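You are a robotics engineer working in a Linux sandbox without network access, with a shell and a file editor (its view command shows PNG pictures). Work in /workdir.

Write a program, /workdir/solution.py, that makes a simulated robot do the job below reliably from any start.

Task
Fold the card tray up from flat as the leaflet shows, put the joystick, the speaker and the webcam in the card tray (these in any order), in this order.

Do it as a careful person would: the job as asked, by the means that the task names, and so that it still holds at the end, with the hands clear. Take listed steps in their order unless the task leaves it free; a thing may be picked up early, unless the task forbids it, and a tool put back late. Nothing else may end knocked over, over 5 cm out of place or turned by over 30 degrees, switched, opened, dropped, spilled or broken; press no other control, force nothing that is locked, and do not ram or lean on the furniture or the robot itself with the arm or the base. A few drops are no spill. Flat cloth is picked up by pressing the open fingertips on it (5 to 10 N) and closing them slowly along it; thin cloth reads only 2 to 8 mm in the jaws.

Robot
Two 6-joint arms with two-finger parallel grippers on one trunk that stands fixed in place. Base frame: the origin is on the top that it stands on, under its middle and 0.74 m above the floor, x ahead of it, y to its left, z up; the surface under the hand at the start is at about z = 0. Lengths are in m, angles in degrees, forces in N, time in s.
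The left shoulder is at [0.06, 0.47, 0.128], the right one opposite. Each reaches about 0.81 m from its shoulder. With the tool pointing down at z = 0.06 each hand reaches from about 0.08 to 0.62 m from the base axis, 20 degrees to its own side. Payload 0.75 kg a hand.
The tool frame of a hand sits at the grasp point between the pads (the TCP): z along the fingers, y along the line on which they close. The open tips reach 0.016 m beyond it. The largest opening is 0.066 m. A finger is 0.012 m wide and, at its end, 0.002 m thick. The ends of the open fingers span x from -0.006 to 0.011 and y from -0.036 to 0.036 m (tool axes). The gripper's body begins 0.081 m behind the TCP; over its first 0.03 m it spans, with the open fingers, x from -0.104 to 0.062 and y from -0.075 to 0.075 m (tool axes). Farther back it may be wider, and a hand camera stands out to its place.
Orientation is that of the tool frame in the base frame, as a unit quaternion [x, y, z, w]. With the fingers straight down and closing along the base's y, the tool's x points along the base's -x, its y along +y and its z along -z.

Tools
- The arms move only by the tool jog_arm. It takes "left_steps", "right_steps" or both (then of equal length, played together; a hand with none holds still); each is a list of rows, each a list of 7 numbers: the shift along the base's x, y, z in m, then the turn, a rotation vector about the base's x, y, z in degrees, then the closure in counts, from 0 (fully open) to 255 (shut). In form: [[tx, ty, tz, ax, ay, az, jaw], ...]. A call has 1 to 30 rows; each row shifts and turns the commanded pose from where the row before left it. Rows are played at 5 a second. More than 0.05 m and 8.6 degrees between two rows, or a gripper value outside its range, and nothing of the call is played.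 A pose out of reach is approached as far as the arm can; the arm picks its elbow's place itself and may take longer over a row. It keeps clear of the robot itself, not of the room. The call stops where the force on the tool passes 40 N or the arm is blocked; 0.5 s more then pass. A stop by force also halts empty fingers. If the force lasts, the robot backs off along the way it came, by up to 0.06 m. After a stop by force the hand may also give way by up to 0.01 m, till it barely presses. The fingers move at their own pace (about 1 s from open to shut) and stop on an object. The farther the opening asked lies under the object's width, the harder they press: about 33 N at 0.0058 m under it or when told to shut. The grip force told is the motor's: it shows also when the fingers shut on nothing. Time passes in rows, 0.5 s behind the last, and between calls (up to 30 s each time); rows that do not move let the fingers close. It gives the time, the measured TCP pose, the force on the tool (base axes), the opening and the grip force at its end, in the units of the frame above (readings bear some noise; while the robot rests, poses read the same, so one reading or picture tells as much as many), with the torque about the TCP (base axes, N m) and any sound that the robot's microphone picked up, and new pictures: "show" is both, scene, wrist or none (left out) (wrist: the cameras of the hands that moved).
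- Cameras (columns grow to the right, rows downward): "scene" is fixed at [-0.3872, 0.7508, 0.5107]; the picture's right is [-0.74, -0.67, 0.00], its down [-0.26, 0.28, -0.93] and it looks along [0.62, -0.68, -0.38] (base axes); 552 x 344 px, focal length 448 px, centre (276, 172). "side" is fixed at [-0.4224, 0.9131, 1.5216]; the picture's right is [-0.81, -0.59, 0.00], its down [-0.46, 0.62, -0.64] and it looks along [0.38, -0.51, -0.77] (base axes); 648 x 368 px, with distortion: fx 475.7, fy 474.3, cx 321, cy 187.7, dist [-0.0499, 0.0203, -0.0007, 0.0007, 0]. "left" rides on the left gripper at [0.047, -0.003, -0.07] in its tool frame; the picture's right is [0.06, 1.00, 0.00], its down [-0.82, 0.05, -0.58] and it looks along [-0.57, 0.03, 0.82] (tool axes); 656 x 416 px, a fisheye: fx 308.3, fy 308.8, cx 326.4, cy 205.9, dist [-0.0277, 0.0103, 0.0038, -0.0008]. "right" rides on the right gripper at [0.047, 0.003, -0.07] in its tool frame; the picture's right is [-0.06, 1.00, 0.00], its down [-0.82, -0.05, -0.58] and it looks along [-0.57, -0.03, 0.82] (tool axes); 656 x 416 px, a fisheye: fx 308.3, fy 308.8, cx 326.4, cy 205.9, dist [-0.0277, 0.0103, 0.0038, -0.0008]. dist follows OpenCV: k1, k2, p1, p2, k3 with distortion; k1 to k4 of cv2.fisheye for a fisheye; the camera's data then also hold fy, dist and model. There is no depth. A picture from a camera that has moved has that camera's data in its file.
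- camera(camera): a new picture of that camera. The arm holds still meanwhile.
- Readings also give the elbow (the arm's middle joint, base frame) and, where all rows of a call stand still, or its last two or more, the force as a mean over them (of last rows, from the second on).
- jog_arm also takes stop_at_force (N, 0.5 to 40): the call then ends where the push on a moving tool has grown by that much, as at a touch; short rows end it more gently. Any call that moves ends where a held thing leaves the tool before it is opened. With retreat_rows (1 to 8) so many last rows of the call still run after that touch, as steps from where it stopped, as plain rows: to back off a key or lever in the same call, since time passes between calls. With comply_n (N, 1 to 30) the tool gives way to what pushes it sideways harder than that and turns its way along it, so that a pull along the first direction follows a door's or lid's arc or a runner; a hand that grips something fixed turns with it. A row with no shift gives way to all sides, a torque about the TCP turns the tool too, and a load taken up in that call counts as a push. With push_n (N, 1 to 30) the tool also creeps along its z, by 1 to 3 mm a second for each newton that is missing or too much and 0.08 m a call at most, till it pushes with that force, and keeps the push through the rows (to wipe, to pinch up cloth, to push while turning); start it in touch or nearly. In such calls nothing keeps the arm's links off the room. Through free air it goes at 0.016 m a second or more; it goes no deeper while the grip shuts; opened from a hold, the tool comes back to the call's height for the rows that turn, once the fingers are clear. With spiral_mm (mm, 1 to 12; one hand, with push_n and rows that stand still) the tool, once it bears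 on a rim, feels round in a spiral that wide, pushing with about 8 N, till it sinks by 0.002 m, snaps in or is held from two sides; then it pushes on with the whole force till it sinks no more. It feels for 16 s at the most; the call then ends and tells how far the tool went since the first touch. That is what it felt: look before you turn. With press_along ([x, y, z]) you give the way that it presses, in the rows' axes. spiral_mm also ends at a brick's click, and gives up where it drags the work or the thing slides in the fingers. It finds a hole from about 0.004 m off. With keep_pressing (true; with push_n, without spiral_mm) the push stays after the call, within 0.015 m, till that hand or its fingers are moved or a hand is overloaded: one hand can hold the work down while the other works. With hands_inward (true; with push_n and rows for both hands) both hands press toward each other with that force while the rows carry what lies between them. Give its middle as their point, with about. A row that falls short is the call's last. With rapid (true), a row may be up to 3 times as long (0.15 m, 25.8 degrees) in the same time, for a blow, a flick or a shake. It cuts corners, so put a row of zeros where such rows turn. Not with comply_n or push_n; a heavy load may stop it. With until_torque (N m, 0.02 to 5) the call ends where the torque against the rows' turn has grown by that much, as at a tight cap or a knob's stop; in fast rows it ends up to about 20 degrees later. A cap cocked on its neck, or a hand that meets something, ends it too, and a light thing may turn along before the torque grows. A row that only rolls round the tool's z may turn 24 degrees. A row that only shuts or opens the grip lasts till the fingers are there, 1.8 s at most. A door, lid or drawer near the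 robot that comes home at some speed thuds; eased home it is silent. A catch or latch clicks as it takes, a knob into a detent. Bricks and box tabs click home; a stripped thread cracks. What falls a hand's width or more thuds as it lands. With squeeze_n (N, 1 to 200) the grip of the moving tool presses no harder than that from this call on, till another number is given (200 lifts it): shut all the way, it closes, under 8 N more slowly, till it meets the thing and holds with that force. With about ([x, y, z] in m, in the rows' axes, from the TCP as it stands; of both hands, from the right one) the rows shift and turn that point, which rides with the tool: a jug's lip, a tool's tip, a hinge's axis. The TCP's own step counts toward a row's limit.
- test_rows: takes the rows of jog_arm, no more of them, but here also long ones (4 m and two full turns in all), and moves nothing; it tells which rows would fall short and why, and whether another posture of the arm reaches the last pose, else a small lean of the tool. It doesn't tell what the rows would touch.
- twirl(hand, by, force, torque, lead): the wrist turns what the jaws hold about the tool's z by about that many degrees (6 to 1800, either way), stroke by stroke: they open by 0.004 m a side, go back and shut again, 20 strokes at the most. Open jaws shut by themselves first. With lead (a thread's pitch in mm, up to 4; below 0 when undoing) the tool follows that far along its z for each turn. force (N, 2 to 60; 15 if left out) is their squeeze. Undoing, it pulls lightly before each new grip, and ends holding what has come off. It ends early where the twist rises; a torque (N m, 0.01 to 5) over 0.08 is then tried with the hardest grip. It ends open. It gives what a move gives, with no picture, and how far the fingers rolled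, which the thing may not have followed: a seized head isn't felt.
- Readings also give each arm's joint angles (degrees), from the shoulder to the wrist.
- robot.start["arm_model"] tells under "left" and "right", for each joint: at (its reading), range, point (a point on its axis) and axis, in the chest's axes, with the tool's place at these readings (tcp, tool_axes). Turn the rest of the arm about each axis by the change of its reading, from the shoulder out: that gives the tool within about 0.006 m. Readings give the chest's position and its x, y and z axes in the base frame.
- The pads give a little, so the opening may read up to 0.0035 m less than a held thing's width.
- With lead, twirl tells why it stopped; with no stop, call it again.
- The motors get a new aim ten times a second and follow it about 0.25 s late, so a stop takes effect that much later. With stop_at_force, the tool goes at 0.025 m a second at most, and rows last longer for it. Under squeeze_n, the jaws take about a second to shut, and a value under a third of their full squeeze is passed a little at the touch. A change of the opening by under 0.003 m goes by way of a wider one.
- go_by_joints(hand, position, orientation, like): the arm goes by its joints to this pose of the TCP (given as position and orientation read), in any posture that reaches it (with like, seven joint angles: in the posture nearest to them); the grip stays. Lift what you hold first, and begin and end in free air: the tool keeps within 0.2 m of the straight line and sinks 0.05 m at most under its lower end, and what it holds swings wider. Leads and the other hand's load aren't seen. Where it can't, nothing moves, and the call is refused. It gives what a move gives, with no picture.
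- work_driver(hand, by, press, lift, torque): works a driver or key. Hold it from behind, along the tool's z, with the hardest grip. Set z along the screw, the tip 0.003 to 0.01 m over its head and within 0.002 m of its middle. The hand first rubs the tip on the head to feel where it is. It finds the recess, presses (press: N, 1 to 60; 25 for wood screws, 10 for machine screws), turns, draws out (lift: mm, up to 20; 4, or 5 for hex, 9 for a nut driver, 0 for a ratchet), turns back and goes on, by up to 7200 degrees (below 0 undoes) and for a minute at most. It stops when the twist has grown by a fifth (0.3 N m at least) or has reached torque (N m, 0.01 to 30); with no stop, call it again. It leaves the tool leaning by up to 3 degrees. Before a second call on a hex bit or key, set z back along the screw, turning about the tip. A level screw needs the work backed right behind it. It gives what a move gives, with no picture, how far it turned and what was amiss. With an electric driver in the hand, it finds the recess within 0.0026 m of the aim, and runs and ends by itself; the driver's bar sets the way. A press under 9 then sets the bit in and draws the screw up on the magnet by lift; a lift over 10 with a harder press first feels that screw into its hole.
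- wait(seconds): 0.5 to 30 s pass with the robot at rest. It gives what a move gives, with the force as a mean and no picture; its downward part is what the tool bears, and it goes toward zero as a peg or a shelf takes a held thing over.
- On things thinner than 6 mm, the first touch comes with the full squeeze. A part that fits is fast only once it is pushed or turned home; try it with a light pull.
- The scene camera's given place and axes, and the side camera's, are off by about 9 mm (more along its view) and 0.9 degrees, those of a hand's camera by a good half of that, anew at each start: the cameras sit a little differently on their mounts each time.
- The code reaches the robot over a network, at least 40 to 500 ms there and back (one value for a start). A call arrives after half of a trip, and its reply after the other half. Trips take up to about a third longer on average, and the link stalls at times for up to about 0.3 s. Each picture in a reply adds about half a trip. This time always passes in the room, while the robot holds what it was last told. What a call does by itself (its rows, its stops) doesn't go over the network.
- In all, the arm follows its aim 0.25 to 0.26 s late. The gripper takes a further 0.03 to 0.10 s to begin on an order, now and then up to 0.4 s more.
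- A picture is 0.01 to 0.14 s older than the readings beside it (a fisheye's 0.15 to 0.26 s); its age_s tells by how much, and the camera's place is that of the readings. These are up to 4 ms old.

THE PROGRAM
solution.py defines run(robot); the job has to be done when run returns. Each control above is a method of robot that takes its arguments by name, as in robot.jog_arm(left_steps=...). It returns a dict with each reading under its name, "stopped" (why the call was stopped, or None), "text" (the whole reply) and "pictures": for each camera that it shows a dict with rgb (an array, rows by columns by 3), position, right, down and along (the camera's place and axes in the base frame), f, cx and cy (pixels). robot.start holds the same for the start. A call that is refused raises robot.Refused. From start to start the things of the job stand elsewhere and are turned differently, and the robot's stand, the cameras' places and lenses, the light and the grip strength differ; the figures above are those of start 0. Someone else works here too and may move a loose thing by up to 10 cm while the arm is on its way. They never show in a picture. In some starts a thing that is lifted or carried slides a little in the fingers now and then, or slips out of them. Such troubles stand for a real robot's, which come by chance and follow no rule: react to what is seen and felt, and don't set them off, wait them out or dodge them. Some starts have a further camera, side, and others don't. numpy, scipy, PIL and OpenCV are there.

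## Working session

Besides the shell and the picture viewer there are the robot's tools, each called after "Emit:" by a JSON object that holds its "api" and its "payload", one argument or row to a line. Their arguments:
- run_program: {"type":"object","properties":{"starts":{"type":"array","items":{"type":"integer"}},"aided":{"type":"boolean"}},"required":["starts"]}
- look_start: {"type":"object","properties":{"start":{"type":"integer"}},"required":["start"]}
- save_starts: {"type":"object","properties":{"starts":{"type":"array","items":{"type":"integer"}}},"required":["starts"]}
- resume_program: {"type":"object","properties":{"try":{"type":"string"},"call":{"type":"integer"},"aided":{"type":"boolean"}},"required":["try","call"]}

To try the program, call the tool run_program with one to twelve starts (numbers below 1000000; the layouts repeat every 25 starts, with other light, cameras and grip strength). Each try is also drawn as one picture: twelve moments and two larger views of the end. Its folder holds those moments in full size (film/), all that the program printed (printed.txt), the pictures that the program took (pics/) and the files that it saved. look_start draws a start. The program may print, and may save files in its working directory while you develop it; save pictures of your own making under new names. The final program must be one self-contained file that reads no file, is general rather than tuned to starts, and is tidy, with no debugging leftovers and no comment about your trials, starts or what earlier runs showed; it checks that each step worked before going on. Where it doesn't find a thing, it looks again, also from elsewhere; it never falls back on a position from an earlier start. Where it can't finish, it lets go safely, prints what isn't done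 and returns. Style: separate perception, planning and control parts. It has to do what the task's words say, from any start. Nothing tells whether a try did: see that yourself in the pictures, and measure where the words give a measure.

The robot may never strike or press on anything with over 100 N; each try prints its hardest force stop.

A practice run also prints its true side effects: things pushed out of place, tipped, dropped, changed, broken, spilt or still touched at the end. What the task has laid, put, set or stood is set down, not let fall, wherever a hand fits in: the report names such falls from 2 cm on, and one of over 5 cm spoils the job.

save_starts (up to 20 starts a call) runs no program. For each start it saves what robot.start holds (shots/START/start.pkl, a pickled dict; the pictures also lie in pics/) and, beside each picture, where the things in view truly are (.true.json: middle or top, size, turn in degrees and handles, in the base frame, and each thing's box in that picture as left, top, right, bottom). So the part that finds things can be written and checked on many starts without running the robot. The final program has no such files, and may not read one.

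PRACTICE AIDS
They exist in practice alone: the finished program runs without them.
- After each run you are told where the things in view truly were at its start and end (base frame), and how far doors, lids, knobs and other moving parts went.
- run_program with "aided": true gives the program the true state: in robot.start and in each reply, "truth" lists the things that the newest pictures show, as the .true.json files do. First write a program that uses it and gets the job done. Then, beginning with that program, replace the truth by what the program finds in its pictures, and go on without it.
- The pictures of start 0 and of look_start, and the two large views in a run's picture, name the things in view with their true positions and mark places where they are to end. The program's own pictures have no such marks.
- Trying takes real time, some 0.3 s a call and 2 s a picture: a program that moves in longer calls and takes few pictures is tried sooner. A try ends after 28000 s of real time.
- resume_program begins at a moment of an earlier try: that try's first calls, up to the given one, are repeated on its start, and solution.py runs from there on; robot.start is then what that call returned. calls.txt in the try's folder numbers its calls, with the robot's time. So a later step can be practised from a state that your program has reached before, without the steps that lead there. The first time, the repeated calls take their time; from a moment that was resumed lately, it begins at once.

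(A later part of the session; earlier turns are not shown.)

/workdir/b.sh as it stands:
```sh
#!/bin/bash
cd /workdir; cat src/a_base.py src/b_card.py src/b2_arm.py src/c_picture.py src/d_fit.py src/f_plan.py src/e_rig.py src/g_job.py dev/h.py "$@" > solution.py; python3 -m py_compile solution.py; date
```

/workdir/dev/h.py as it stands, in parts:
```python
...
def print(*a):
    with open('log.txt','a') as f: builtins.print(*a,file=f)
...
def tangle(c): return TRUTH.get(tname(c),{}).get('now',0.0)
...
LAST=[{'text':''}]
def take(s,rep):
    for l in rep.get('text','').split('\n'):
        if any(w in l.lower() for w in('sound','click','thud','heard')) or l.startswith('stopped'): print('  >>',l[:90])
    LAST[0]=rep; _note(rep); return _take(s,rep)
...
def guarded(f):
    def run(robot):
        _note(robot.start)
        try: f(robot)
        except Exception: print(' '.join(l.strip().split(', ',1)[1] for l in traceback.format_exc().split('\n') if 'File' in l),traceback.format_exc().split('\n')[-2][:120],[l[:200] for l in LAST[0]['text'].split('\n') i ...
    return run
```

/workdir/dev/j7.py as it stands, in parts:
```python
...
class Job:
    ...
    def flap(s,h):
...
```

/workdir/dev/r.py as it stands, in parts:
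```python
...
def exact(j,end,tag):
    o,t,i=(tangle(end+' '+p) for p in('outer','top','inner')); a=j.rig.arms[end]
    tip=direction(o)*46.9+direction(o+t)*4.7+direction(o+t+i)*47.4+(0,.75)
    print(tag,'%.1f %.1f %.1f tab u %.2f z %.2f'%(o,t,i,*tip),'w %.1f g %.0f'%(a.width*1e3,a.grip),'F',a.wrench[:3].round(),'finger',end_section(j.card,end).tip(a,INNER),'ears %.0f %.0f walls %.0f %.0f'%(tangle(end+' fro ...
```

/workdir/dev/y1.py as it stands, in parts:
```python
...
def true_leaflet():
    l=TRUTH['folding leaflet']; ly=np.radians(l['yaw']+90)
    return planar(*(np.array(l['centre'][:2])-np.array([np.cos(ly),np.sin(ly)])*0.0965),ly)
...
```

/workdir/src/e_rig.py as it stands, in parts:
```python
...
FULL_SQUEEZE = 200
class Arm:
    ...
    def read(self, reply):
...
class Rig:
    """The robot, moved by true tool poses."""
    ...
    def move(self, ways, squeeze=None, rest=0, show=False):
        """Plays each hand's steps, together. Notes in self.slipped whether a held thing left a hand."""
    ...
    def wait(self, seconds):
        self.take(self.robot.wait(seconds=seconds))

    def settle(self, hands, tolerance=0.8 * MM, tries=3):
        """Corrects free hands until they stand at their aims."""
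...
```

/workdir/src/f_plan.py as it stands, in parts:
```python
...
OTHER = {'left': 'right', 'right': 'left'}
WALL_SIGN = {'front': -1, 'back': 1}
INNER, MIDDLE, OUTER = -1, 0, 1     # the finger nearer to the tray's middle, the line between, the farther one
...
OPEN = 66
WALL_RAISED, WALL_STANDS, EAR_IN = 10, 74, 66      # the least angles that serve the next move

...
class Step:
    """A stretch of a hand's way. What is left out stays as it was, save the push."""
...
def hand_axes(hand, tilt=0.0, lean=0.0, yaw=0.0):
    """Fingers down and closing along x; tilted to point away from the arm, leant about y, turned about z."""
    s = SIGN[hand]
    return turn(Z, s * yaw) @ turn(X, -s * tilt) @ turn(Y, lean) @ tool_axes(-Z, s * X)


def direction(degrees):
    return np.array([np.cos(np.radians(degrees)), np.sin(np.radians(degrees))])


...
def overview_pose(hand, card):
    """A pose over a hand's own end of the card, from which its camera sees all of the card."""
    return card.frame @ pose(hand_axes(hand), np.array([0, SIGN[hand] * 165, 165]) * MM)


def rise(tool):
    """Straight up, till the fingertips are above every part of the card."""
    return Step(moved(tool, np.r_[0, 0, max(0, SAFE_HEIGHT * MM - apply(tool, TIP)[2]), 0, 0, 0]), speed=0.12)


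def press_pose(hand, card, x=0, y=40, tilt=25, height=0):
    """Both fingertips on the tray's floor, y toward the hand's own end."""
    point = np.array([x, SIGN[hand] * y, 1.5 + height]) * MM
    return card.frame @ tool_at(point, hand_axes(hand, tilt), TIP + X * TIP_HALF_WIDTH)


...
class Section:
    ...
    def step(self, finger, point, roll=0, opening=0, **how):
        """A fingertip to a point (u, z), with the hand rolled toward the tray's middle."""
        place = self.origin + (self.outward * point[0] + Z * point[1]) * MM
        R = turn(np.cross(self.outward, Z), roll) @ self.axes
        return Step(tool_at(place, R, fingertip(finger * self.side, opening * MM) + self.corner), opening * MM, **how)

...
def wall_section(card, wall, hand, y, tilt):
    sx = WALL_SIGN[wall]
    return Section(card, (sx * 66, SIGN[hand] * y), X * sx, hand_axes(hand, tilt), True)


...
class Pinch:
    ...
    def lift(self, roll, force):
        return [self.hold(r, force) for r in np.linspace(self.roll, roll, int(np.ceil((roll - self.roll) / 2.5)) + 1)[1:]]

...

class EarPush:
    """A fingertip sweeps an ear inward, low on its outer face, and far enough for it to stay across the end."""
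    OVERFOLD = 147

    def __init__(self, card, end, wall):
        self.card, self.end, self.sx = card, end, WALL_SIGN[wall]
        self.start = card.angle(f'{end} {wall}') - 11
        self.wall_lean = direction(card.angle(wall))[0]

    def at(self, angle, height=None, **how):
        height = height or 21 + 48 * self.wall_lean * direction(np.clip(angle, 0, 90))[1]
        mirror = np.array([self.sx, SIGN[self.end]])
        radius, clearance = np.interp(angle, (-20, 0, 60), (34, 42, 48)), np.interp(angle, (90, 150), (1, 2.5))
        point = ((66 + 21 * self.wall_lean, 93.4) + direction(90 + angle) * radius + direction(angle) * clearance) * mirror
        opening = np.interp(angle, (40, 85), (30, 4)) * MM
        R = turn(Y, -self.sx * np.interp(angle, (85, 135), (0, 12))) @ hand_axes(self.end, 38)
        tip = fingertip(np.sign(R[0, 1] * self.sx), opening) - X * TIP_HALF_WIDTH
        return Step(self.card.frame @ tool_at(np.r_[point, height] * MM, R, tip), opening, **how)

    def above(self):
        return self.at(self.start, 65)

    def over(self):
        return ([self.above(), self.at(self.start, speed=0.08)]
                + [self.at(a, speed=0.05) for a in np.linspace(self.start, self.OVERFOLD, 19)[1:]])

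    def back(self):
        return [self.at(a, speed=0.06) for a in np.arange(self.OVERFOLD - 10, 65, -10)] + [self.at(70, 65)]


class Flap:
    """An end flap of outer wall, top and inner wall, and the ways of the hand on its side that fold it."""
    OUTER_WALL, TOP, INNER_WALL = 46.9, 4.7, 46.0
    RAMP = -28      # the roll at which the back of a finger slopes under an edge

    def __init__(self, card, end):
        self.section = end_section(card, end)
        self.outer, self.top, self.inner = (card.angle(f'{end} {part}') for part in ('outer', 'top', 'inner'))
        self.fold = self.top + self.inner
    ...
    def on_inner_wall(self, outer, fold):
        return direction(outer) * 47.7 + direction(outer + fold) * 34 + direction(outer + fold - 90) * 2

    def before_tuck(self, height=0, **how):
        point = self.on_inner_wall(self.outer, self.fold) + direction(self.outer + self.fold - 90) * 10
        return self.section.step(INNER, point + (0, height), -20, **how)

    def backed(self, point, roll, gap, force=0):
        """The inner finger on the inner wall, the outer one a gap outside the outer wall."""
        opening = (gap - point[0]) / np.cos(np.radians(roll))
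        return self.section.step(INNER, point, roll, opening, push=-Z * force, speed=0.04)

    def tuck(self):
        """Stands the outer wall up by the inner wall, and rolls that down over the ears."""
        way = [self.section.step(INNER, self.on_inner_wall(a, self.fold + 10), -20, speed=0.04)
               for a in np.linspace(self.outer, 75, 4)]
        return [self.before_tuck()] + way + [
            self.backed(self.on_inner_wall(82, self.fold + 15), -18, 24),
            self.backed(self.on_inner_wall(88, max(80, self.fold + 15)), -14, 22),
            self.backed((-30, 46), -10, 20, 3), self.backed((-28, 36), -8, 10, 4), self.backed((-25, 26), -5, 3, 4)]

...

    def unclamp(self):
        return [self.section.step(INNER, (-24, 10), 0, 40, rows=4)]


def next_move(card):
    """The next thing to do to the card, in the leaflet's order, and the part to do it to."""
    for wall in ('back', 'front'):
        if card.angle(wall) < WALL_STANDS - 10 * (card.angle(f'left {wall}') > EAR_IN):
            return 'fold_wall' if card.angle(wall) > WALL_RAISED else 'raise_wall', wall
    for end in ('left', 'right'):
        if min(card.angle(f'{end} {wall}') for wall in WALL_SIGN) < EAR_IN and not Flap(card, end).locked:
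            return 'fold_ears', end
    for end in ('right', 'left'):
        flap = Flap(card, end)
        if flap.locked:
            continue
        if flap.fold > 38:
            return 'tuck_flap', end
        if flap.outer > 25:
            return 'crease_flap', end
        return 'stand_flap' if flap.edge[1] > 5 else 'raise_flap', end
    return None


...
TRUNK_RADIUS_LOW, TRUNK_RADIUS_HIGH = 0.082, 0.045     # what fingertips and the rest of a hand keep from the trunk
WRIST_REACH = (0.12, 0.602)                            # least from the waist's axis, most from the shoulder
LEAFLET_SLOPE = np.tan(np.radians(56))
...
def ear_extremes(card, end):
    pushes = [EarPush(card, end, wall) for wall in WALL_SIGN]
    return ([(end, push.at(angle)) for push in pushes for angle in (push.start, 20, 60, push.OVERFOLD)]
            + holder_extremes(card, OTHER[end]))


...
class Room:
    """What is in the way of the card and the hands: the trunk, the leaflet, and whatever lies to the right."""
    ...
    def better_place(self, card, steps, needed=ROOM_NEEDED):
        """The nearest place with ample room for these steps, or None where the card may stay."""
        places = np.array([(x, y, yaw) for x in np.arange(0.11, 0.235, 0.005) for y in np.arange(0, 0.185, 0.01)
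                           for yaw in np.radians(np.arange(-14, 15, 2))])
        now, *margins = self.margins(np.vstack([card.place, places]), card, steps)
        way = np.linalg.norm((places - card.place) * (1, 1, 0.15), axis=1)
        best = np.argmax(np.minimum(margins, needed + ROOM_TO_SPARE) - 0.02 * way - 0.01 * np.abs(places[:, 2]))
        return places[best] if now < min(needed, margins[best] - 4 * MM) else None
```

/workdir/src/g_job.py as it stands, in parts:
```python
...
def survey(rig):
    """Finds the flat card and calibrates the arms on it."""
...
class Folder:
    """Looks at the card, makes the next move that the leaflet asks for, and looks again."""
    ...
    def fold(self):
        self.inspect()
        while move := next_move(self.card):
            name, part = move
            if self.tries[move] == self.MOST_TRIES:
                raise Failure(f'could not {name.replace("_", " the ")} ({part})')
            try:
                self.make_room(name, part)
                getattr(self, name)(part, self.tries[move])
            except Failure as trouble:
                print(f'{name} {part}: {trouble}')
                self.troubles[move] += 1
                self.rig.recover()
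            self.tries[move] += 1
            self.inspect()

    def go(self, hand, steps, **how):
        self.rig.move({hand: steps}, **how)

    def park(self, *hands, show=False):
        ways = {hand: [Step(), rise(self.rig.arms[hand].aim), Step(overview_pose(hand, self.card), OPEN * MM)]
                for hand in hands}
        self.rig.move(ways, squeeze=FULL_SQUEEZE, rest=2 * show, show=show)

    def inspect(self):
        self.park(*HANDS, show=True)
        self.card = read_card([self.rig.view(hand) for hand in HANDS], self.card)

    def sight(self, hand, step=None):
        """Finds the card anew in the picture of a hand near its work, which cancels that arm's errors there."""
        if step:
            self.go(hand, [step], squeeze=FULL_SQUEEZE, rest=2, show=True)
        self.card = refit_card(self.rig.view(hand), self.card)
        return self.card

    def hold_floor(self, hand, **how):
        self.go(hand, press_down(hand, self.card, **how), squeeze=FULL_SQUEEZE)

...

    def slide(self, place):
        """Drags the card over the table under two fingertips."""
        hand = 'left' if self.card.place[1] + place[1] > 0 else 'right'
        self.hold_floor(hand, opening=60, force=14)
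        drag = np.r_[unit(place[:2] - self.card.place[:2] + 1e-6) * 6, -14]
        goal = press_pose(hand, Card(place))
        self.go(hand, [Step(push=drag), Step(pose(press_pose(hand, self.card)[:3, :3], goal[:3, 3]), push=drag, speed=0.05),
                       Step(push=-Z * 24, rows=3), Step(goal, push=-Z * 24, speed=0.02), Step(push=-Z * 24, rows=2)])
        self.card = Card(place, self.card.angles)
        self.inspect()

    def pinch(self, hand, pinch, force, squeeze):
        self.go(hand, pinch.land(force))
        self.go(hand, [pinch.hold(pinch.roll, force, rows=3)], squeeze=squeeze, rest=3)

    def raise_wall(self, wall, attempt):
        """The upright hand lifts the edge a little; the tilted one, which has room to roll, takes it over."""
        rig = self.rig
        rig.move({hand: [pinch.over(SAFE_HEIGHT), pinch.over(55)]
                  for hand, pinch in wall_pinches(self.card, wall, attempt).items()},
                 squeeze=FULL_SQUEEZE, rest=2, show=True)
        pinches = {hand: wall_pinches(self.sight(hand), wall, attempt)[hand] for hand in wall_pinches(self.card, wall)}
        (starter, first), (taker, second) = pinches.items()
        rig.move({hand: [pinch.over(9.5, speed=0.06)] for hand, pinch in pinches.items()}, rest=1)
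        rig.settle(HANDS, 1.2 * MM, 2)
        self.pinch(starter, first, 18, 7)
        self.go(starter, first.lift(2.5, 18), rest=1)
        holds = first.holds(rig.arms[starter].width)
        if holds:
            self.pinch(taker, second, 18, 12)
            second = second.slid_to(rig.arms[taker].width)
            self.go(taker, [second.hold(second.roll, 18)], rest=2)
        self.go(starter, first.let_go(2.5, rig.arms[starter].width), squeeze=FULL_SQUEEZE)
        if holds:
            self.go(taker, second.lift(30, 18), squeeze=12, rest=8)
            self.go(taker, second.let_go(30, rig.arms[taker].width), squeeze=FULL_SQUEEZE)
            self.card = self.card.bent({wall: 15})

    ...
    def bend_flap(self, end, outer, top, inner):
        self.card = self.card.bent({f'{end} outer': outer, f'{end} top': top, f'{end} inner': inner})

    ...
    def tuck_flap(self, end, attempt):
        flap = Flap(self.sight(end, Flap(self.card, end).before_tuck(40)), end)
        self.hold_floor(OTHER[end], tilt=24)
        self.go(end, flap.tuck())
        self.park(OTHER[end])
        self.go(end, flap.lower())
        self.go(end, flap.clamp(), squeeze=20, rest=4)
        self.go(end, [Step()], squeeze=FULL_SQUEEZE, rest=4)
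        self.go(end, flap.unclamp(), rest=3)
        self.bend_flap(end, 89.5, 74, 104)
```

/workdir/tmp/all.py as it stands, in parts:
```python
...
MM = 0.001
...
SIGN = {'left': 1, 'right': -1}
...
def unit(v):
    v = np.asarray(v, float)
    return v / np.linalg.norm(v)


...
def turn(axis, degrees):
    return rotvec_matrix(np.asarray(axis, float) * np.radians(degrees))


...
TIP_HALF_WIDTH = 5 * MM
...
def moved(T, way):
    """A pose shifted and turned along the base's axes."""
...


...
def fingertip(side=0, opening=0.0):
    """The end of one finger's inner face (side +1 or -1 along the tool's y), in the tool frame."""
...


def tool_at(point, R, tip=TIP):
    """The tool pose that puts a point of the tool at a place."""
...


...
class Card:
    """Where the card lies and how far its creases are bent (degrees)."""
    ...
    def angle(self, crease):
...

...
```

```bash
cd /workdir && cd runs/036_start0 && ls | grep -E '^v[0-9]+\.pkl' | awk '{n=substr($0,2)+0; if(n>130) print}' | xargs rm -f; rm -rf pics; head -300 log.txt > l && mv l log.txt; head -300 moves.txt > l && mv l moves.txt; cd ../..; df -h . | tail -1
python3 - <<'E'
s=open('dev/h.py').read()
s=s.replace("def take(s,rep):\n","LIMIT=[1150]\nclass TimeUp(BaseException): pass\ndef take(s,rep):\n    if rep['time']>LIMIT[0]: raise TimeUp()\n")
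s=s.replace("except Exception: print(","except BaseException: print(")
open('dev/h.py','w').write(s)
s=open('src/g_job.py').read()
s=s.replace("== self.MOST_TRIES",">= self.MOST_TRIES")
open('src/g_job.py','w').write(s)
E
cat > dev/lg.py <<'E'
import sys,re,glob
# compact, bounded view of run logs
for d in sorted(glob.glob('/workdir/runs/%s*'%sys.argv[1])):
    out=[]
    for l in open(d+'/log.txt'):
        l=l.rstrip()
        if l.startswith('    ->'):
            l=re.sub(r'^    -> \[[^]]*\]','>',l); l=re.sub(r' t0\)',')',l).replace('~','=')
            if out: out[-1]+=' '+l; continue
        out.append(re.sub(r' call \d+','',l))
    pat=sys.argv[2] if len(sys.argv)>2 else '.'
    print('==',d.split('/')[-1]); last={}
    n=0
    for l in out:
        def keep(m):
            k,v=m.group(1),int(m.group(2))
            if k in last and abs(last[k]-v)<2: return ''
            last[k]=v; return m.group(0)
        l=re.sub(r' ([a-z]{1,2})=(-?\d+)',keep,l)
        if re.search(pat,l) and n<int(sys.argv[3] if len(sys.argv)>3 else 45): print(re.sub(' +',' ',l)[:170]); n+=1
E
python3 dev/lg.py 036 'slide|wall |ears (l|r)|_flap' 22
```

```text
/dev/vda        252G  3.1G   79G   4% /
== 036_start0
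25 raise_wall back 0 v13 > (136 42 1 y-7) b=13
54 fold_wall back 0 v17 > (136 43 1 y-7) b=86 lb=-7 rb=-7
82 slide [210. 140. 0.] v20 > (202 121 1 y-8)
94 slide [210. 140. 0.] v22 > (210 139 1 y-8)
105 raise_wall front 0 v24 > (208 138 1 y-8)
122 raise_wall front 1 v28 > (207 137 1 y-8)
141 raise_wall front 2 v32 > (206 136 1 y-8) f=19
170 fold_wall front 0 v36 > (207 135 1 y-8) f=89 lf=-13 rf=-13
197 fold_ears left 0 v39 > (207 133 1 y-8) f=78 b=75 lf=85 lb=82
236 slide [190. 120. 0.] v42 > (198 126 1 y-8)
246 slide [190. 120. 0.] v44 > (196 124 1 y-8)
256 slide [190. 120. 0.] v46 > (195 123 1 y-7)
266 fold_ears right 0 v48
fold_ears right: stopped in row 19 (left hand): the force on the tool passed its limit at 42 N (the readings are from after the stop); the commanded pose is now the measu
288 fold_ears right 1 v51
fold_ears right: stopped in row 20 (left hand): the force on the tool passed its limit at 40 N (the readings are from after the stop); the commanded pose is now the measu
324 slide [195. 170. 0.] v54 > (201 175 1 y-6)
333 slide [195. 170. 0.] v56 > (201 174 1 y-5)
343 slide [195. 170. 0.] v58 > (201 174 1 y-5)
352 fold_ears right 2 v60 > (201 174 1 y-5) b=73 rb=84
376 slide [195. 130. 0.] v63 > (204 138 1 y-4)
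386 raise_flap right 0 v65 > (201 141 1 y-3) f=80 b=75 ri=8
== 036_start12
28 raise_wall back 0 v13 > (181 61 1 y3)
46 raise_wall back 1 v17 > (181 62 1 y1) b=11
78 fold_wall back 0 v21 > (180 62 1 y1) b=84
107 slide [225. 60. 0.] v24 > (208 60 1 y-2)
118 slide [225. 60. 0.] v26 > (210 60 1 y-2)
128 raise_wall front 0 v28 > (208 60 1 y-2) f=18
159 fold_wall front 0 v32 > (208 59 1 y-2) f=88 lf=-13 rf=-13
188 fold_ears left 0 v35 > (208 59 1 y-2) f=76 b=72 lf=83 lb=83
228 fold_ears right 0 v38 > (208 60 1 y-2) f=74 b=70 rf=82 rb=81
267 slide [210. 90. 0.] v41 > (207 86 1 y-2)
278 raise_flap right 0 v43 > (197 94 1 y1) f=82 b=73 ri=6
303 stand_flap right 0 v46 > (197 95 1 y1) ro=43 rt=10 ri=10
330 crease_flap right 0 v49 > (195 97 1 y1) ro=41 rt=44 ri=7
tuck_flap right: stopped in row 2 (right hand): the force on the tool passed its limit at 40 N (the readings are from after the stop) (hand on the other arm); the command
== 036_start22
29 slide [135. 70. 0.] v13 > (138 71 1 y0)
39 raise_wall back 0 v15 > (137 71 1 y-2)
72 raise_wall back 1 v19 > (136 72 1 y-4) b=9
105 raise_wall back 2 v23 > (137 73 1 y-6) b=20
138 fold_wall back 0 v27 > (136 74 1 y-6) b=85
168 slide [185. 160. 2.] v30 > (172 141 1 y-5)
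181 slide [185. 160. 2.] v32 > (177 157 1 y-5)
193 raise_wall front 0 v34
raise_wall front: stopped in row 14 (left hand): the force on the tool passed its limit at 40 N (the readings are from after the stop); the commanded pose is now the meas
231 fold_wall front 0 v38 > (179 153 1 y-5) f=88 lf=-11 rf=-11
262 slide [160. 70. 0.] v41 > (162 73 1 y-5)
274 slide [160. 70. 0.] v43 > (160 72 1 y-4)
284 fold_ears left 0 v45 > (160 71 1 y-4) f=75 b=77 lf=84 lb=83
325 slide [170. 70. 0.] v48 > (163 70 1 y-4)
335 fold_ears right 0 v50 > (162 72 1 y-4) f=73 b=70 rf=81 rb=82
375 slide [165. 100. 0.] v53 > (159 95 1 y-4)
386 raise_flap right 0 v55 > (154 99 1 y-2) f=79 b=76 ri=8
410 stand_flap right 0 v58 > (154 101 1 y-2) ro=45 rt=5 ri=12
438 crease_flap right 0 v61 > (153 103 1 y-2) ro=37 rt=44 ri=8
tuck_flap right: stopped in row 2 (right hand): the force on the tool passed its limit at 42 N (the readings are from after the stop) (hand on the other arm); the command
== 036_start7
25 slide [150. 110. 0.] v13 > (144 112 1 y-8)
34 raise_wall back 0 v15 > (143 111 1 y-9) b=14
63 fold_wall back 0 v19 > (143 112 1 y-9) b=84
90 slide [185. 160. 2.] v22 > (170 153 1 y-8)
102 slide [185. 160. 2.] v24 > (175 159 1 y-8)
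111 slide [185. 160. 2.] v26 > (175 160 1 y-8)
121 raise_wall front 0 v28
raise_wall front: stopped in row 2 (left hand): the force on the tool passed its limit at 46 N (the readings are from after the stop); the commanded pose is now the measu
155 slide [175. 160. 0.] v32 > (167 161 1 y-7)
164 slide [170. 160. 0.] v34 > (162 160 1 y-7)
174 fold_wall front 0 v36 > (162 158 1 y-7) f=88 lf=-12 rf=-12
201 slide [175. 100. 0.] v39 > (169 103 1 y-7)
212 slide [175. 100. 0.] v41 > (169 102 1 y-6)
222 slide [175. 100. 0.] v43 > (170 100 1 y-6)
231 fold_ears left 0 v45 > (170 99 1 y-6) f=76 b=71 lf=82 lb=81
268 slide [185. 110. 0.] v48 > (179 110 1 y-6)
278 slide [185. 110. 0.] v50 > (178 110 1 y-6)
288 slide [185. 110. 0.] v52 > (179 111 1 y-6)
297 fold_ears right 0 v54 > (181 114 1 y-4) f=73 rf=83 rb=80
334 slide [160. 140. 0.] v57 > (158 136 1 y-3)
344 raise_flap right 0 v59 > (152 144 1 y-1) f=79 b=76
367 raise_flap right 1 v62 > (152 152 1 y-1) f=84 b=78
```

```bash
cd /workdir && show(){ awk -v a=$2 -v b=$3 '$2>=a && $2<=b' runs/036_start$1/moves.txt | sed -E 's/ (lf|lb|rf|rb)[=~]-?[0-9]+//g; s/ t0//; s/\. / /g; s/\.\]/]/g; s/ +/ /g' | cut -c1-100; echo; }; show 7 91 150; show 22 194 225; show 0 236 288; show 12 188 226; show 12 280 300; grep -h "other arm" runs/036_start12/log.txt | head -1 | cut -c1-50; show 12 358 385
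```

```text
35 94 l 4 e [ 1 2 -1] F [ 1 0 11] w59.8 g0 (143 112 1 y-9) b=84
36 98 l 5 e [ 1 9 -1] F [ 8 10 29] w59.6 g0 (170 155 1 y-8) b=84
38 106 l 4 e [-1 1 -0] F [ 1 -1 15] w59.6 g0 (170 153 1 y-8) b=84
39 108 l 5 e [ 2 8 -0] F [ 8 3 22] w59.4 g0 (176 160 1 y-8) b=84
41 116 l 4 e [-1 1 -0] F [ 0 -2 14] w59.9 g0 (175 159 1 y-8) b=84
42 118 l 5 e [ 1 7 -0] F [ 7 4 24] w59.7 g0 (176 160 1 y-8) b=84
48 130 r 2 e [-1 1 1] F [ 1 -1 20] w65.7 g0 (175 160 1 y-8) b~84
49 131 r 1 e [-3 1 1] F [-2 7 14] w62.2 g6 (173 160 1 y-8) b~84
50 133 r 2 e [-3 1 0] F [-3 8 10] w62.0 g7 (173 160 1 y-8) f=5 b~84
51 134 l 2 e [-1 1 -0] F [-0 -2 12] w65.9 g0 (173 160 1 y-8) f=5 b~84
52 136 l 1 e [-2 0 0] F [-4 4 11] w61.7 g10 (173 160 1 y-8) f=6 b~84
53 137 l 1 e [-2 1 0] F [-3 3 10] w61.7 g9 (173 160 1 y-8) f=6 b~84
54 139 r 3 e [1 1 0] F [ 0 0 -5] w65.9 g0 (173 160 1 y-8) f=6 b~84
55 144 l 12 e [0 0 0] F [-8 6 28] w58.3 g10 (174 160 1 y-8) f=42 b=84

72 204 r 2 e [-0 -1 1] F [ 1 -2 20] w65.3 g0 (177 156 1 y-5) b~84
73 206 r 1 e [-2 -1 1] F [-2 5 20] w63.3 g7 (176 157 1 y-5) b~84
74 208 r 2 e [-3 -1 0] F [-1 2 8] w62.8 g7 (175 157 1 y-5) f=5 b~84
75 209 l 2 e [-1 -0 0] F [-0 -1 13] w65.1 g0 (175 157 1 y-5) f=5 b~84
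76 211 l 1 e [-2 -0 1] F [-7 10 16] w62.3 g10 (175 157 1 y-5) f=6 b~84
77 213 l 1 e [-1 -0 1] F [-7 9 16] w62.3 g10 (175 157 1 y-5) f=6 b~84
78 216 r 3 e [-0 1 2] F [-1 2 -4] w65.9 g0 (175 157 1 y-5) f=6 b~84

86 240 l 4 e [-3 -1 1] F [-3 3 21] w60.3 g0 (207 132 1 y-9) f=78 b=75
87 243 l 5 e [2 5 1] F [ 7 6 30] w59.8 g0 (199 126 1 y-8) f=78 b=75
89 250 l 4 e [-1 -0 2] F [ 2 2 20] w60.1 g0 (198 125 1 y-8) f=78 b=75
90 253 l 5 e [5 6 1] F [ 8 6 31] w59.5 g0 (198 125 1 y-8) f=78 b=75
92 260 l 4 e [ 0 -1 1] F [ 2 1 21] w59.9 g0 (196 124 1 y-8) f=78 b=75
93 263 l 5 e [3 3 1] F [ 8 2 27] w59.3 g0 (196 124 1 y-8) f=78 b=75
95 269 r 1 e [1 2 1] F [-1 1 2] w29.8 g0 (195 123 1 y-7) f=78 b~75
96 272 l 4 e [-0 -2 2] F [ 2 -2 25] w50.1 g0 (196 122 1 y-7) f=78 b=75

67 192 l 1 e [-0 -1 -1] F [ 2 -2 3] w29.8 g0 (208 59 1 y-2) f=88 b~83
68 196 r 4 e [-1 -2 0] F [ 2 6 21] w49.6 g0 (208 59 1 y-2) f=88 b=83
69 201 l 20 e [ 3 -0 -0] F [-2 6 1] w4.7 g0 (208 59 1 y-2) f=76 b=83
71 210 l 9 e [ 1 -1 -1] F [ 0 0 -4] w13.3 g0 (208 59 1 y-2) f=76 b=83
72 216 l 20 e [-0 1 -2] F [-5 4 0] w4.8 g0 (208 59 1 y-2) f=76 b=72
74 225 l 9 e [-0 -1 0] F [ 1 1 -4] w13.1 g0 (208 59 1 y-2) f=76 b=72

88 283 r 1 e [ 2 0 -0] F [1 2 3] w65.5 g0 (207 86 1 y-2) f~74 b~70
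89 285 r 1 e [-1 0 2] F [0 2 3] w65.5 g0 (207 86 1 y-2) f~74 b~70
92 289 r 2 e [-0 -0 1] F [ 1 2 23] w64.9 g0 (207 86 1 y-2) f~74 b~70
93 291 r 1 e [-1 -3 1] F [ -2 -11 22] w60.9 g5 (207 86 1 y-2) f~74 b~70
94 296 r 12 e [ 4 2 -0] F [ -2 -12 21] w55.0 g4 (201 91 1 y1) f=82 b=72 rt=13 ri=23
95 298 r 3 e [ 1 -0 -2] F [ 2 10 0] w63.1 g0 (197 94 1 y1) f~82 b~72 ri=6

tuck_flap right: stopped in row 2 (right hand): th
112 362 r 1 e [-2 0 3] F [ 3 5 -2] w0.0 g21 (195 97 1 y1) f=82 b~73 ro=41 rt=44 ri=7
113 366 l 4 e [-2 -0 1] F [ 1 1 24] w49.4 g0 (195 97 1 y1) f=82 b=73 ro=41 rt=44 ri=7
114 371 r 10 e [ 1 7 27] F [ -3 -16 22] w27.3 g0 (195 97 1 y1) f=84 b=82 ro=89 rt=84 ri=4
```

```bash
cd /workdir && python3 - <<'E'
s=open('src/f_plan.py').read()
# ears
a=s.index('class EarPush'); b=s.index('class Flap')
s=s[:a]+'''class EarPush:
    """A fingertip sweeps an ear far inward. It sinks as it does, so that its friction keeps the wall upright."""
    OVERFOLD = 147

    def __init__(self, card, end, wall):
        self.card, self.end, self.sx = card, end, WALL_SIGN[wall]
        self.start = card.angle(f'{end} {wall}') - 12
        self.lean = direction(card.angle(wall))[0]

    def at(self, angle, height, **how):
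        radius, clearance = np.interp(angle, (-20, 0, 60), (34, 42, 44)), np.interp(angle, (90, 150), (1, 3))
        point = (66 + 25 * self.lean, 93.4) + direction(90 + angle) * radius + direction(angle) * clearance
        opening = np.interp(angle, (40, 85), (30, 4)) * MM
        R = (turn(Y, -self.sx * np.interp(angle, (85, 135), (0, 8)))
             @ hand_axes(self.end, np.interp(angle, (30, 110), (28, 42))))
        tip = fingertip(np.sign(R[0, 1] * self.sx), opening) - X * TIP_HALF_WIDTH
        place = np.r_[point * (self.sx, SIGN[self.end]), height] * MM
        return Step(self.card.frame @ tool_at(place, R, tip), opening, **how)

    def above(self):
        return self.at(self.start, 70)

    def over(self):
        angles = np.linspace(self.start, self.OVERFOLD, 19)
        heights = np.interp(angles, (0, 85, self.OVERFOLD), (28, 32, 13))
        return [self.above(), self.at(self.start, 28, speed=0.08)] + [
            self.at(angle, height, speed=0.05) for angle, height in zip(angles[1:], heights[1:])]

    def back(self):
        return [self.at(a, 12, speed=0.06) for a in np.arange(self.OVERFOLD - 10, 65, -10)] + [self.at(62, 70)]


'''+s[b:]
s=s.replace("push.at(angle)) for push","push.at(angle, 12)) for push")
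# tuck
a=s.index('    def tuck(self)'); b=s.index('    def unclamp')
s=s[:a]+'''    def pressing(self, slope, roll, gap, force):
        """The inner finger near the edge of the inner wall, which slopes down from the top of the standing end."""
        point = (-self.TOP, 47.6) + direction(180 + slope) * 37 + direction(90 + slope) * 2
        return self.backed(point, roll, gap, force)

    def stand(self):
        """Stands the outer wall up by pushing on the inner wall."""
        way = [self.section.step(INNER, self.on_inner_wall(a, self.fold + 10), -20, speed=0.04)
               for a in np.linspace(self.outer, 75, 4)]
        return [self.before_tuck()] + way + [self.backed(self.on_inner_wall(82, self.fold + 15), -18, 22)]

    def over_ears(self):
        return self.pressing(-18, -14, 20, 0)

    def roll_down(self):
        return [self.pressing(0, -11, 18, 2), self.pressing(14, -9, 12, 4), self.pressing(30, -7, 5, 4),
                self.pressing(45, -5, 3, 4)]

    def lower(self):
        return [self.backed((-19, 17), 0, 2, 2)]

    def clamp(self, height=15, **how):
        return replace(self.section.step(INNER, (-5.5, height), 0, 6, **how), opening=0.0)

'''+s[b:]
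s=s.replace("return direction(outer) * 47.7 + direction(outer + fold) * 34","return direction(outer) * 47.7 + direction(outer + fold) * 37")
s=s.replace('''def next_move(card):''','''def on_end_wall(card, end, height=0, **how):
    """Both fingertips on the top of an end wall, over its tabs."""
    return Step(card.frame @ tool_at(np.array([0, SIGN[end] * 90, 49 + height]) * MM, hand_axes(end)), 50 * MM, **how)


def wall_grip(card, hand, height=28, **how):
    """The jaws around the standing back wall, by which the card is moved."""
    return Step(wall_section(card, 'back', hand, 25, 20).step(MIDDLE, (1, height)).pose, **how)


def next_move(card):''')
s=s.replace("WRIST_REACH = (0.12, 0.602)","WRIST_REACH = (0.13, 0.602)")
s=s.replace('''        places = np.array([(x, y, yaw) for x in np.arange(0.11, 0.235, 0.005) for y in np.arange(0, 0.185, 0.01)
                           for yaw in np.radians(np.arange(-14, 15, 2))])''','''        yaws = np.radians(np.arange(-14, 15, 2)) if card.angle('back') > WALL_GRIPS else card.place[2:]
        places = np.array([(x, y, yaw) for x in np.arange(0.11, 0.235, 0.005) for y in np.arange(0, 0.185, 0.01)
                           for yaw in yaws])''')
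s=s.replace("WALL_RAISED, WALL_STANDS, EAR_IN = 10, 74, 66 ","WALL_RAISED, WALL_GRIPS, WALL_STANDS, EAR_IN = 10, 60, 74, 66 ")
open('src/f_plan.py','w').write(s)
s=open('src/g_job.py').read()
a=s.index("    def slide("); b=s.index("    def pinch(")
s=s[:a]+'''    def slide(self, place):
        """Moves the card over the table: by its back wall once that stands, else under two fingertips."""
        hand = 'left' if self.card.place[1] + place[1] > 0.04 else 'right'
        goal = Card(place, self.card.angles)
        aside = {OTHER[hand]: [Step(overview_pose(OTHER[hand], goal), speed=0.08)]}
        if self.card.angle('back') > WALL_GRIPS:
            self.go(hand, [wall_grip(self.card, hand, 85, opening=44 * MM), wall_grip(self.card, hand, speed=0.1)])
            self.go(hand, [Step(opening=0.0)], squeeze=14, rest=4)
            self.rig.move({hand: [wall_grip(goal, hand, speed=0.06)], **aside}, rest=1)
            self.rig.settle([hand], 1.5 * MM, 1)
            self.go(hand, [Step(opening=30 * MM, rows=3)], squeeze=FULL_SQUEEZE)
        else:
            self.hold_floor(hand, force=11)
            drag = np.r_[unit(place[:2] - self.card.place[:2] + 1e-6) * 7, -11]
            self.rig.move({hand: [Step(push=drag), Step(press_pose(hand, goal), push=drag, speed=0.05)], **aside}, rest=1)
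        self.card = goal
        self.inspect()

'''+s[b:]
s=s.replace("second.lift(30, 18)","second.lift(30, 14)")
a=s.index("        self.go(end, flap.tuck())")
s=s[:a]+'''        self.go(end, flap.stand())
        for _ in range(3):
            self.go(end, [flap.over_ears()] + flap.roll_down()[:2], rest=1)
            if flap.section.tip(self.rig.arms[end], INNER)[1] < 44:
                break
        self.go(end, flap.roll_down()[2:])
        self.park(OTHER[end])
        self.go(end, flap.lower())
        self.go(end, [flap.clamp(rows=4)], squeeze=22, rest=4)
        self.go(end, [flap.clamp(12, push=-Z * 24, rows=4)], squeeze=14, rest=8)
        self.go(end, [Step(rows=2)] + flap.unclamp(), squeeze=FULL_SQUEEZE, rest=2)
        self.bend_flap(end, 89.5, 82, 97)
        self.go(end, [rise(self.rig.arms[end].aim)])
        self.sight(end, on_end_wall(self.card, end, 45))
        self.go(end, [on_end_wall(self.card, end, 5, speed=0.1), on_end_wall(self.card, end, speed=0.03),
                      Step(push=-Z * 28, rows=4)], rest=10)
'''
open('src/g_job.py','w').write(s)
E
cat > dev/y3.py <<'E'
_g3=Folder.go
def g3(s,hand,steps,**how):
    _g3(s,hand,steps,**how)
    if tangle(hand+' outer')>80 and tangle(hand+' top')>60: exact(s,hand,'   %d'%len(steps))
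Folder.go=g3
E
sed -i "s/,'ears %.0f %.0f walls %.0f %.0f'%(tangle(end+' front'),tangle(end+' back'),tangle('front'),tangle('back')))/,'ears %.0f %.0f'%(tangle(end+' front'),tangle(end+' back')))/" dev/r.py
cat > dev/y2.py <<'E'
@guarded
def run(robot):
    rig=Rig(robot); card=survey(rig)
    j=Folder(rig,card,Room({h:a.shoulder for h,a in rig.arms.items()},true_leaflet(),card))
    _n=next_move
    def nm(card):
        m=_n(card)
        return None if m and m[0]=='tuck_flap' and j.tries[m]>=1 else m
    globals()['next_move']=nm
    j.fold(); print('folded',rig.reply['time']); rig.wait(20); j.inspect()
E
./b.sh dev/y1.py dev/r.py dev/y3.py dev/y2.py; cat dev/clear.py; python3 tmp/stage.py | awk '{print}' | cut -c1-140 | head -20
```

```text
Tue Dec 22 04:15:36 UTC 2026
import sys; sys.path.insert(0,'/workdir')
from solution import *
from scipy.spatial import cKDTree
from builtins import print
def box(x0,x1,y0,y1,z0,z1,s=6):
    g=np.meshgrid(*[np.linspace(a,b,max(2,int(abs(b-a)/s)+1)) for a,b in((x0,x1),(y0,y1),(z0,z1))]); return np.stack(g,-1).reshape(-1,3)
def cloud(w,fingers=True):
    P=[box(-22,22,-77,77,-102,-78),box(22,62,-35,35,-102,-80),box(-40,15,-27,27,-135,-100),box(-36,26,-33,33,-225,-135),box(-108,-55,-27,27,-135,-92),box(-55,-40,-20,20,-135,-100)]
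    if fingers:
      for h in np.arange(0,94,4.):
        hw=min(25,5+h*.3); t=min(24,2+h*.33); c=3.5*max(0,1-h/50)
        for s in(-1,1): P.append(box(c-hw,c+hw,s*w/2,s*(w/2+t),15.6-h,15.6-h,4))
    return np.vstack(P)*MM
def gap(T1,w1,T2,w2): return cKDTree(apply(T1,cloud(w1))).query(apply(T2,cloud(w2)))[0].min()*1e3
if __name__=='__main__':
    H=lambda x,y,t:tool_at(np.array([x,y,1.5])*MM,hand_axes('right',t),TIP+X*TIP_HALF_WIDTH)
    for yw,tw,yh,th in((70,5,-65,30),(62,12,-70,28),(35,30,-35,42),(40,32,-40,42),(45,30,-45,38)):
        print('wall',yw,tw,yh,th,[round(gap(tool_at(np.array([x,yw,z])*MM,hand_axes('left',tw),fingertip(1,.04)+X*.005),40,H(-14,yh,th),36)) for x,z in((110,4),(66,35),(37,21))])
    for tw,yh,th in((15,-40,24),(35,-40,24),(35,-45,24),(40,-40,25)):
        print('ear',tw,yh,th,[round(gap(tool_at(np.array([x,y,z])*MM,hand_axes('left',tw)),0,H(0,yh,th),50)) for x,y,z in((24,100,25),(35,60,25),(42,55,25))])
    for lean,yh,th in((25,-40,24),(30,-40,24)):
        print('flap',lean,yh,th,[round(gap(tool_at(np.array([0,y,z])*MM,turn(X,-lean)@tool_axes(-Z,Y)),0,H(0,yh,th),50)) for y,z in((96,85),(70,75),(58,48),(62,35))])
 0 |               m 24 |  210  140   0 m 17 |  210  120   0 m 18 |               m  5 |               m 25 |               m 30
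 1 |               m  7 |  205   20   2 m 16 |               m 17 |  195   20   0 m 17 |  195   50   0 m 19 |               m 45
 4 |               m 24 |  200  150   0 m 17 |  195  110   0 m 19 |               m 20 |  195  130   0 m 19 |               m 13
 5 |               m 22 |  220  120   0 m 16 |               m 19 |  205  120   0 m 17 |               m 26 |               m 25
 6 |               m 24 |  200  150   0 m 16 |  190  110   0 m 17 |  145  130  14 m 14 |  145  140   0 m 19 |  200  130   0 m 18
 7 |  130  130  -9 m 18 |  195  160  10 m 17 |  195  110  10 m 14 |               m 14 |  160  140   0 m 17 |  175   80   0 m 16
 8 |               m 15 |  220  120   0 m 16 |               m  6 |               m 13 |               m  9 |               m 28
 9 |               m 24 |  210  140   0 m 17 |  210  120   0 m 18 |               m  6 |  160  140   0 m 17 |  200  130   0 m 18
11 |  140  120  -3 m 17 |  190  150  -4 m 16 |  180  110  -4 m 16 |  165  100   0 m  4 |  160  140   0 m 17 |  190  140  -2 m 16
12 |               m  7 |  225   60   0 m 18 |               m 17 |  210   60   0 m 19 |  210   90   0 m 21 |               m 41
13 |  140   90   1 m 21 |  180  150  -2 m 12 |  170  100   0 m 16 |               m  9 |  170  120   0 m 22 |  190  100   0 m 19
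14 |               m  8 |  195  150  -2 m 18 |  190  110   0 m 17 |  160   90   4 m 14 |  160  120   0 m 21 |  190  100   0 m 19
15 |               m 20 |  215    0   0 m 19 |               m 11 |               m 17 |               m 33 |               m 33
16 |               m 23 |  200  150   0 m 17 |  210  120   0 m 18 |               m 13 |  160  140   0 m 17 |  200  130   0 m 18
17 |               m 24 |  195  160  10 m 17 |  200  110   8 m 16 |               m 10 |  160  140   0 m 17 |  195  110   0 m 18
18 |               m 24 |  185  150  -2 m 14 |  175  100   0 m 18 |               m 14 |  175  130   0 m 21 |  195  110   0 m 19
19 |               m 24 |  205  110  10 m 16 |               m 11 |               m 11 |               m 29 |  185   90   0 m 19
20 |  170   80  -5 m 16 |  200  150   0 m 17 |  190  100   0 m 16 |               m 23 |               m 12 |               m 19
22 |  135   70   0 m 16 |  180  150   0 m  8 |  160  100   0 m 17 |  170   80   0 m 17 |  170  100   0 m 22 |  175   80   0 m 16
24 |               m 18 |  185  160   6 m  8 |  150   90   0 m 18 |  170   80   0 m 17 |  170  110   0 m 22 |  175   80   0 m 16
```

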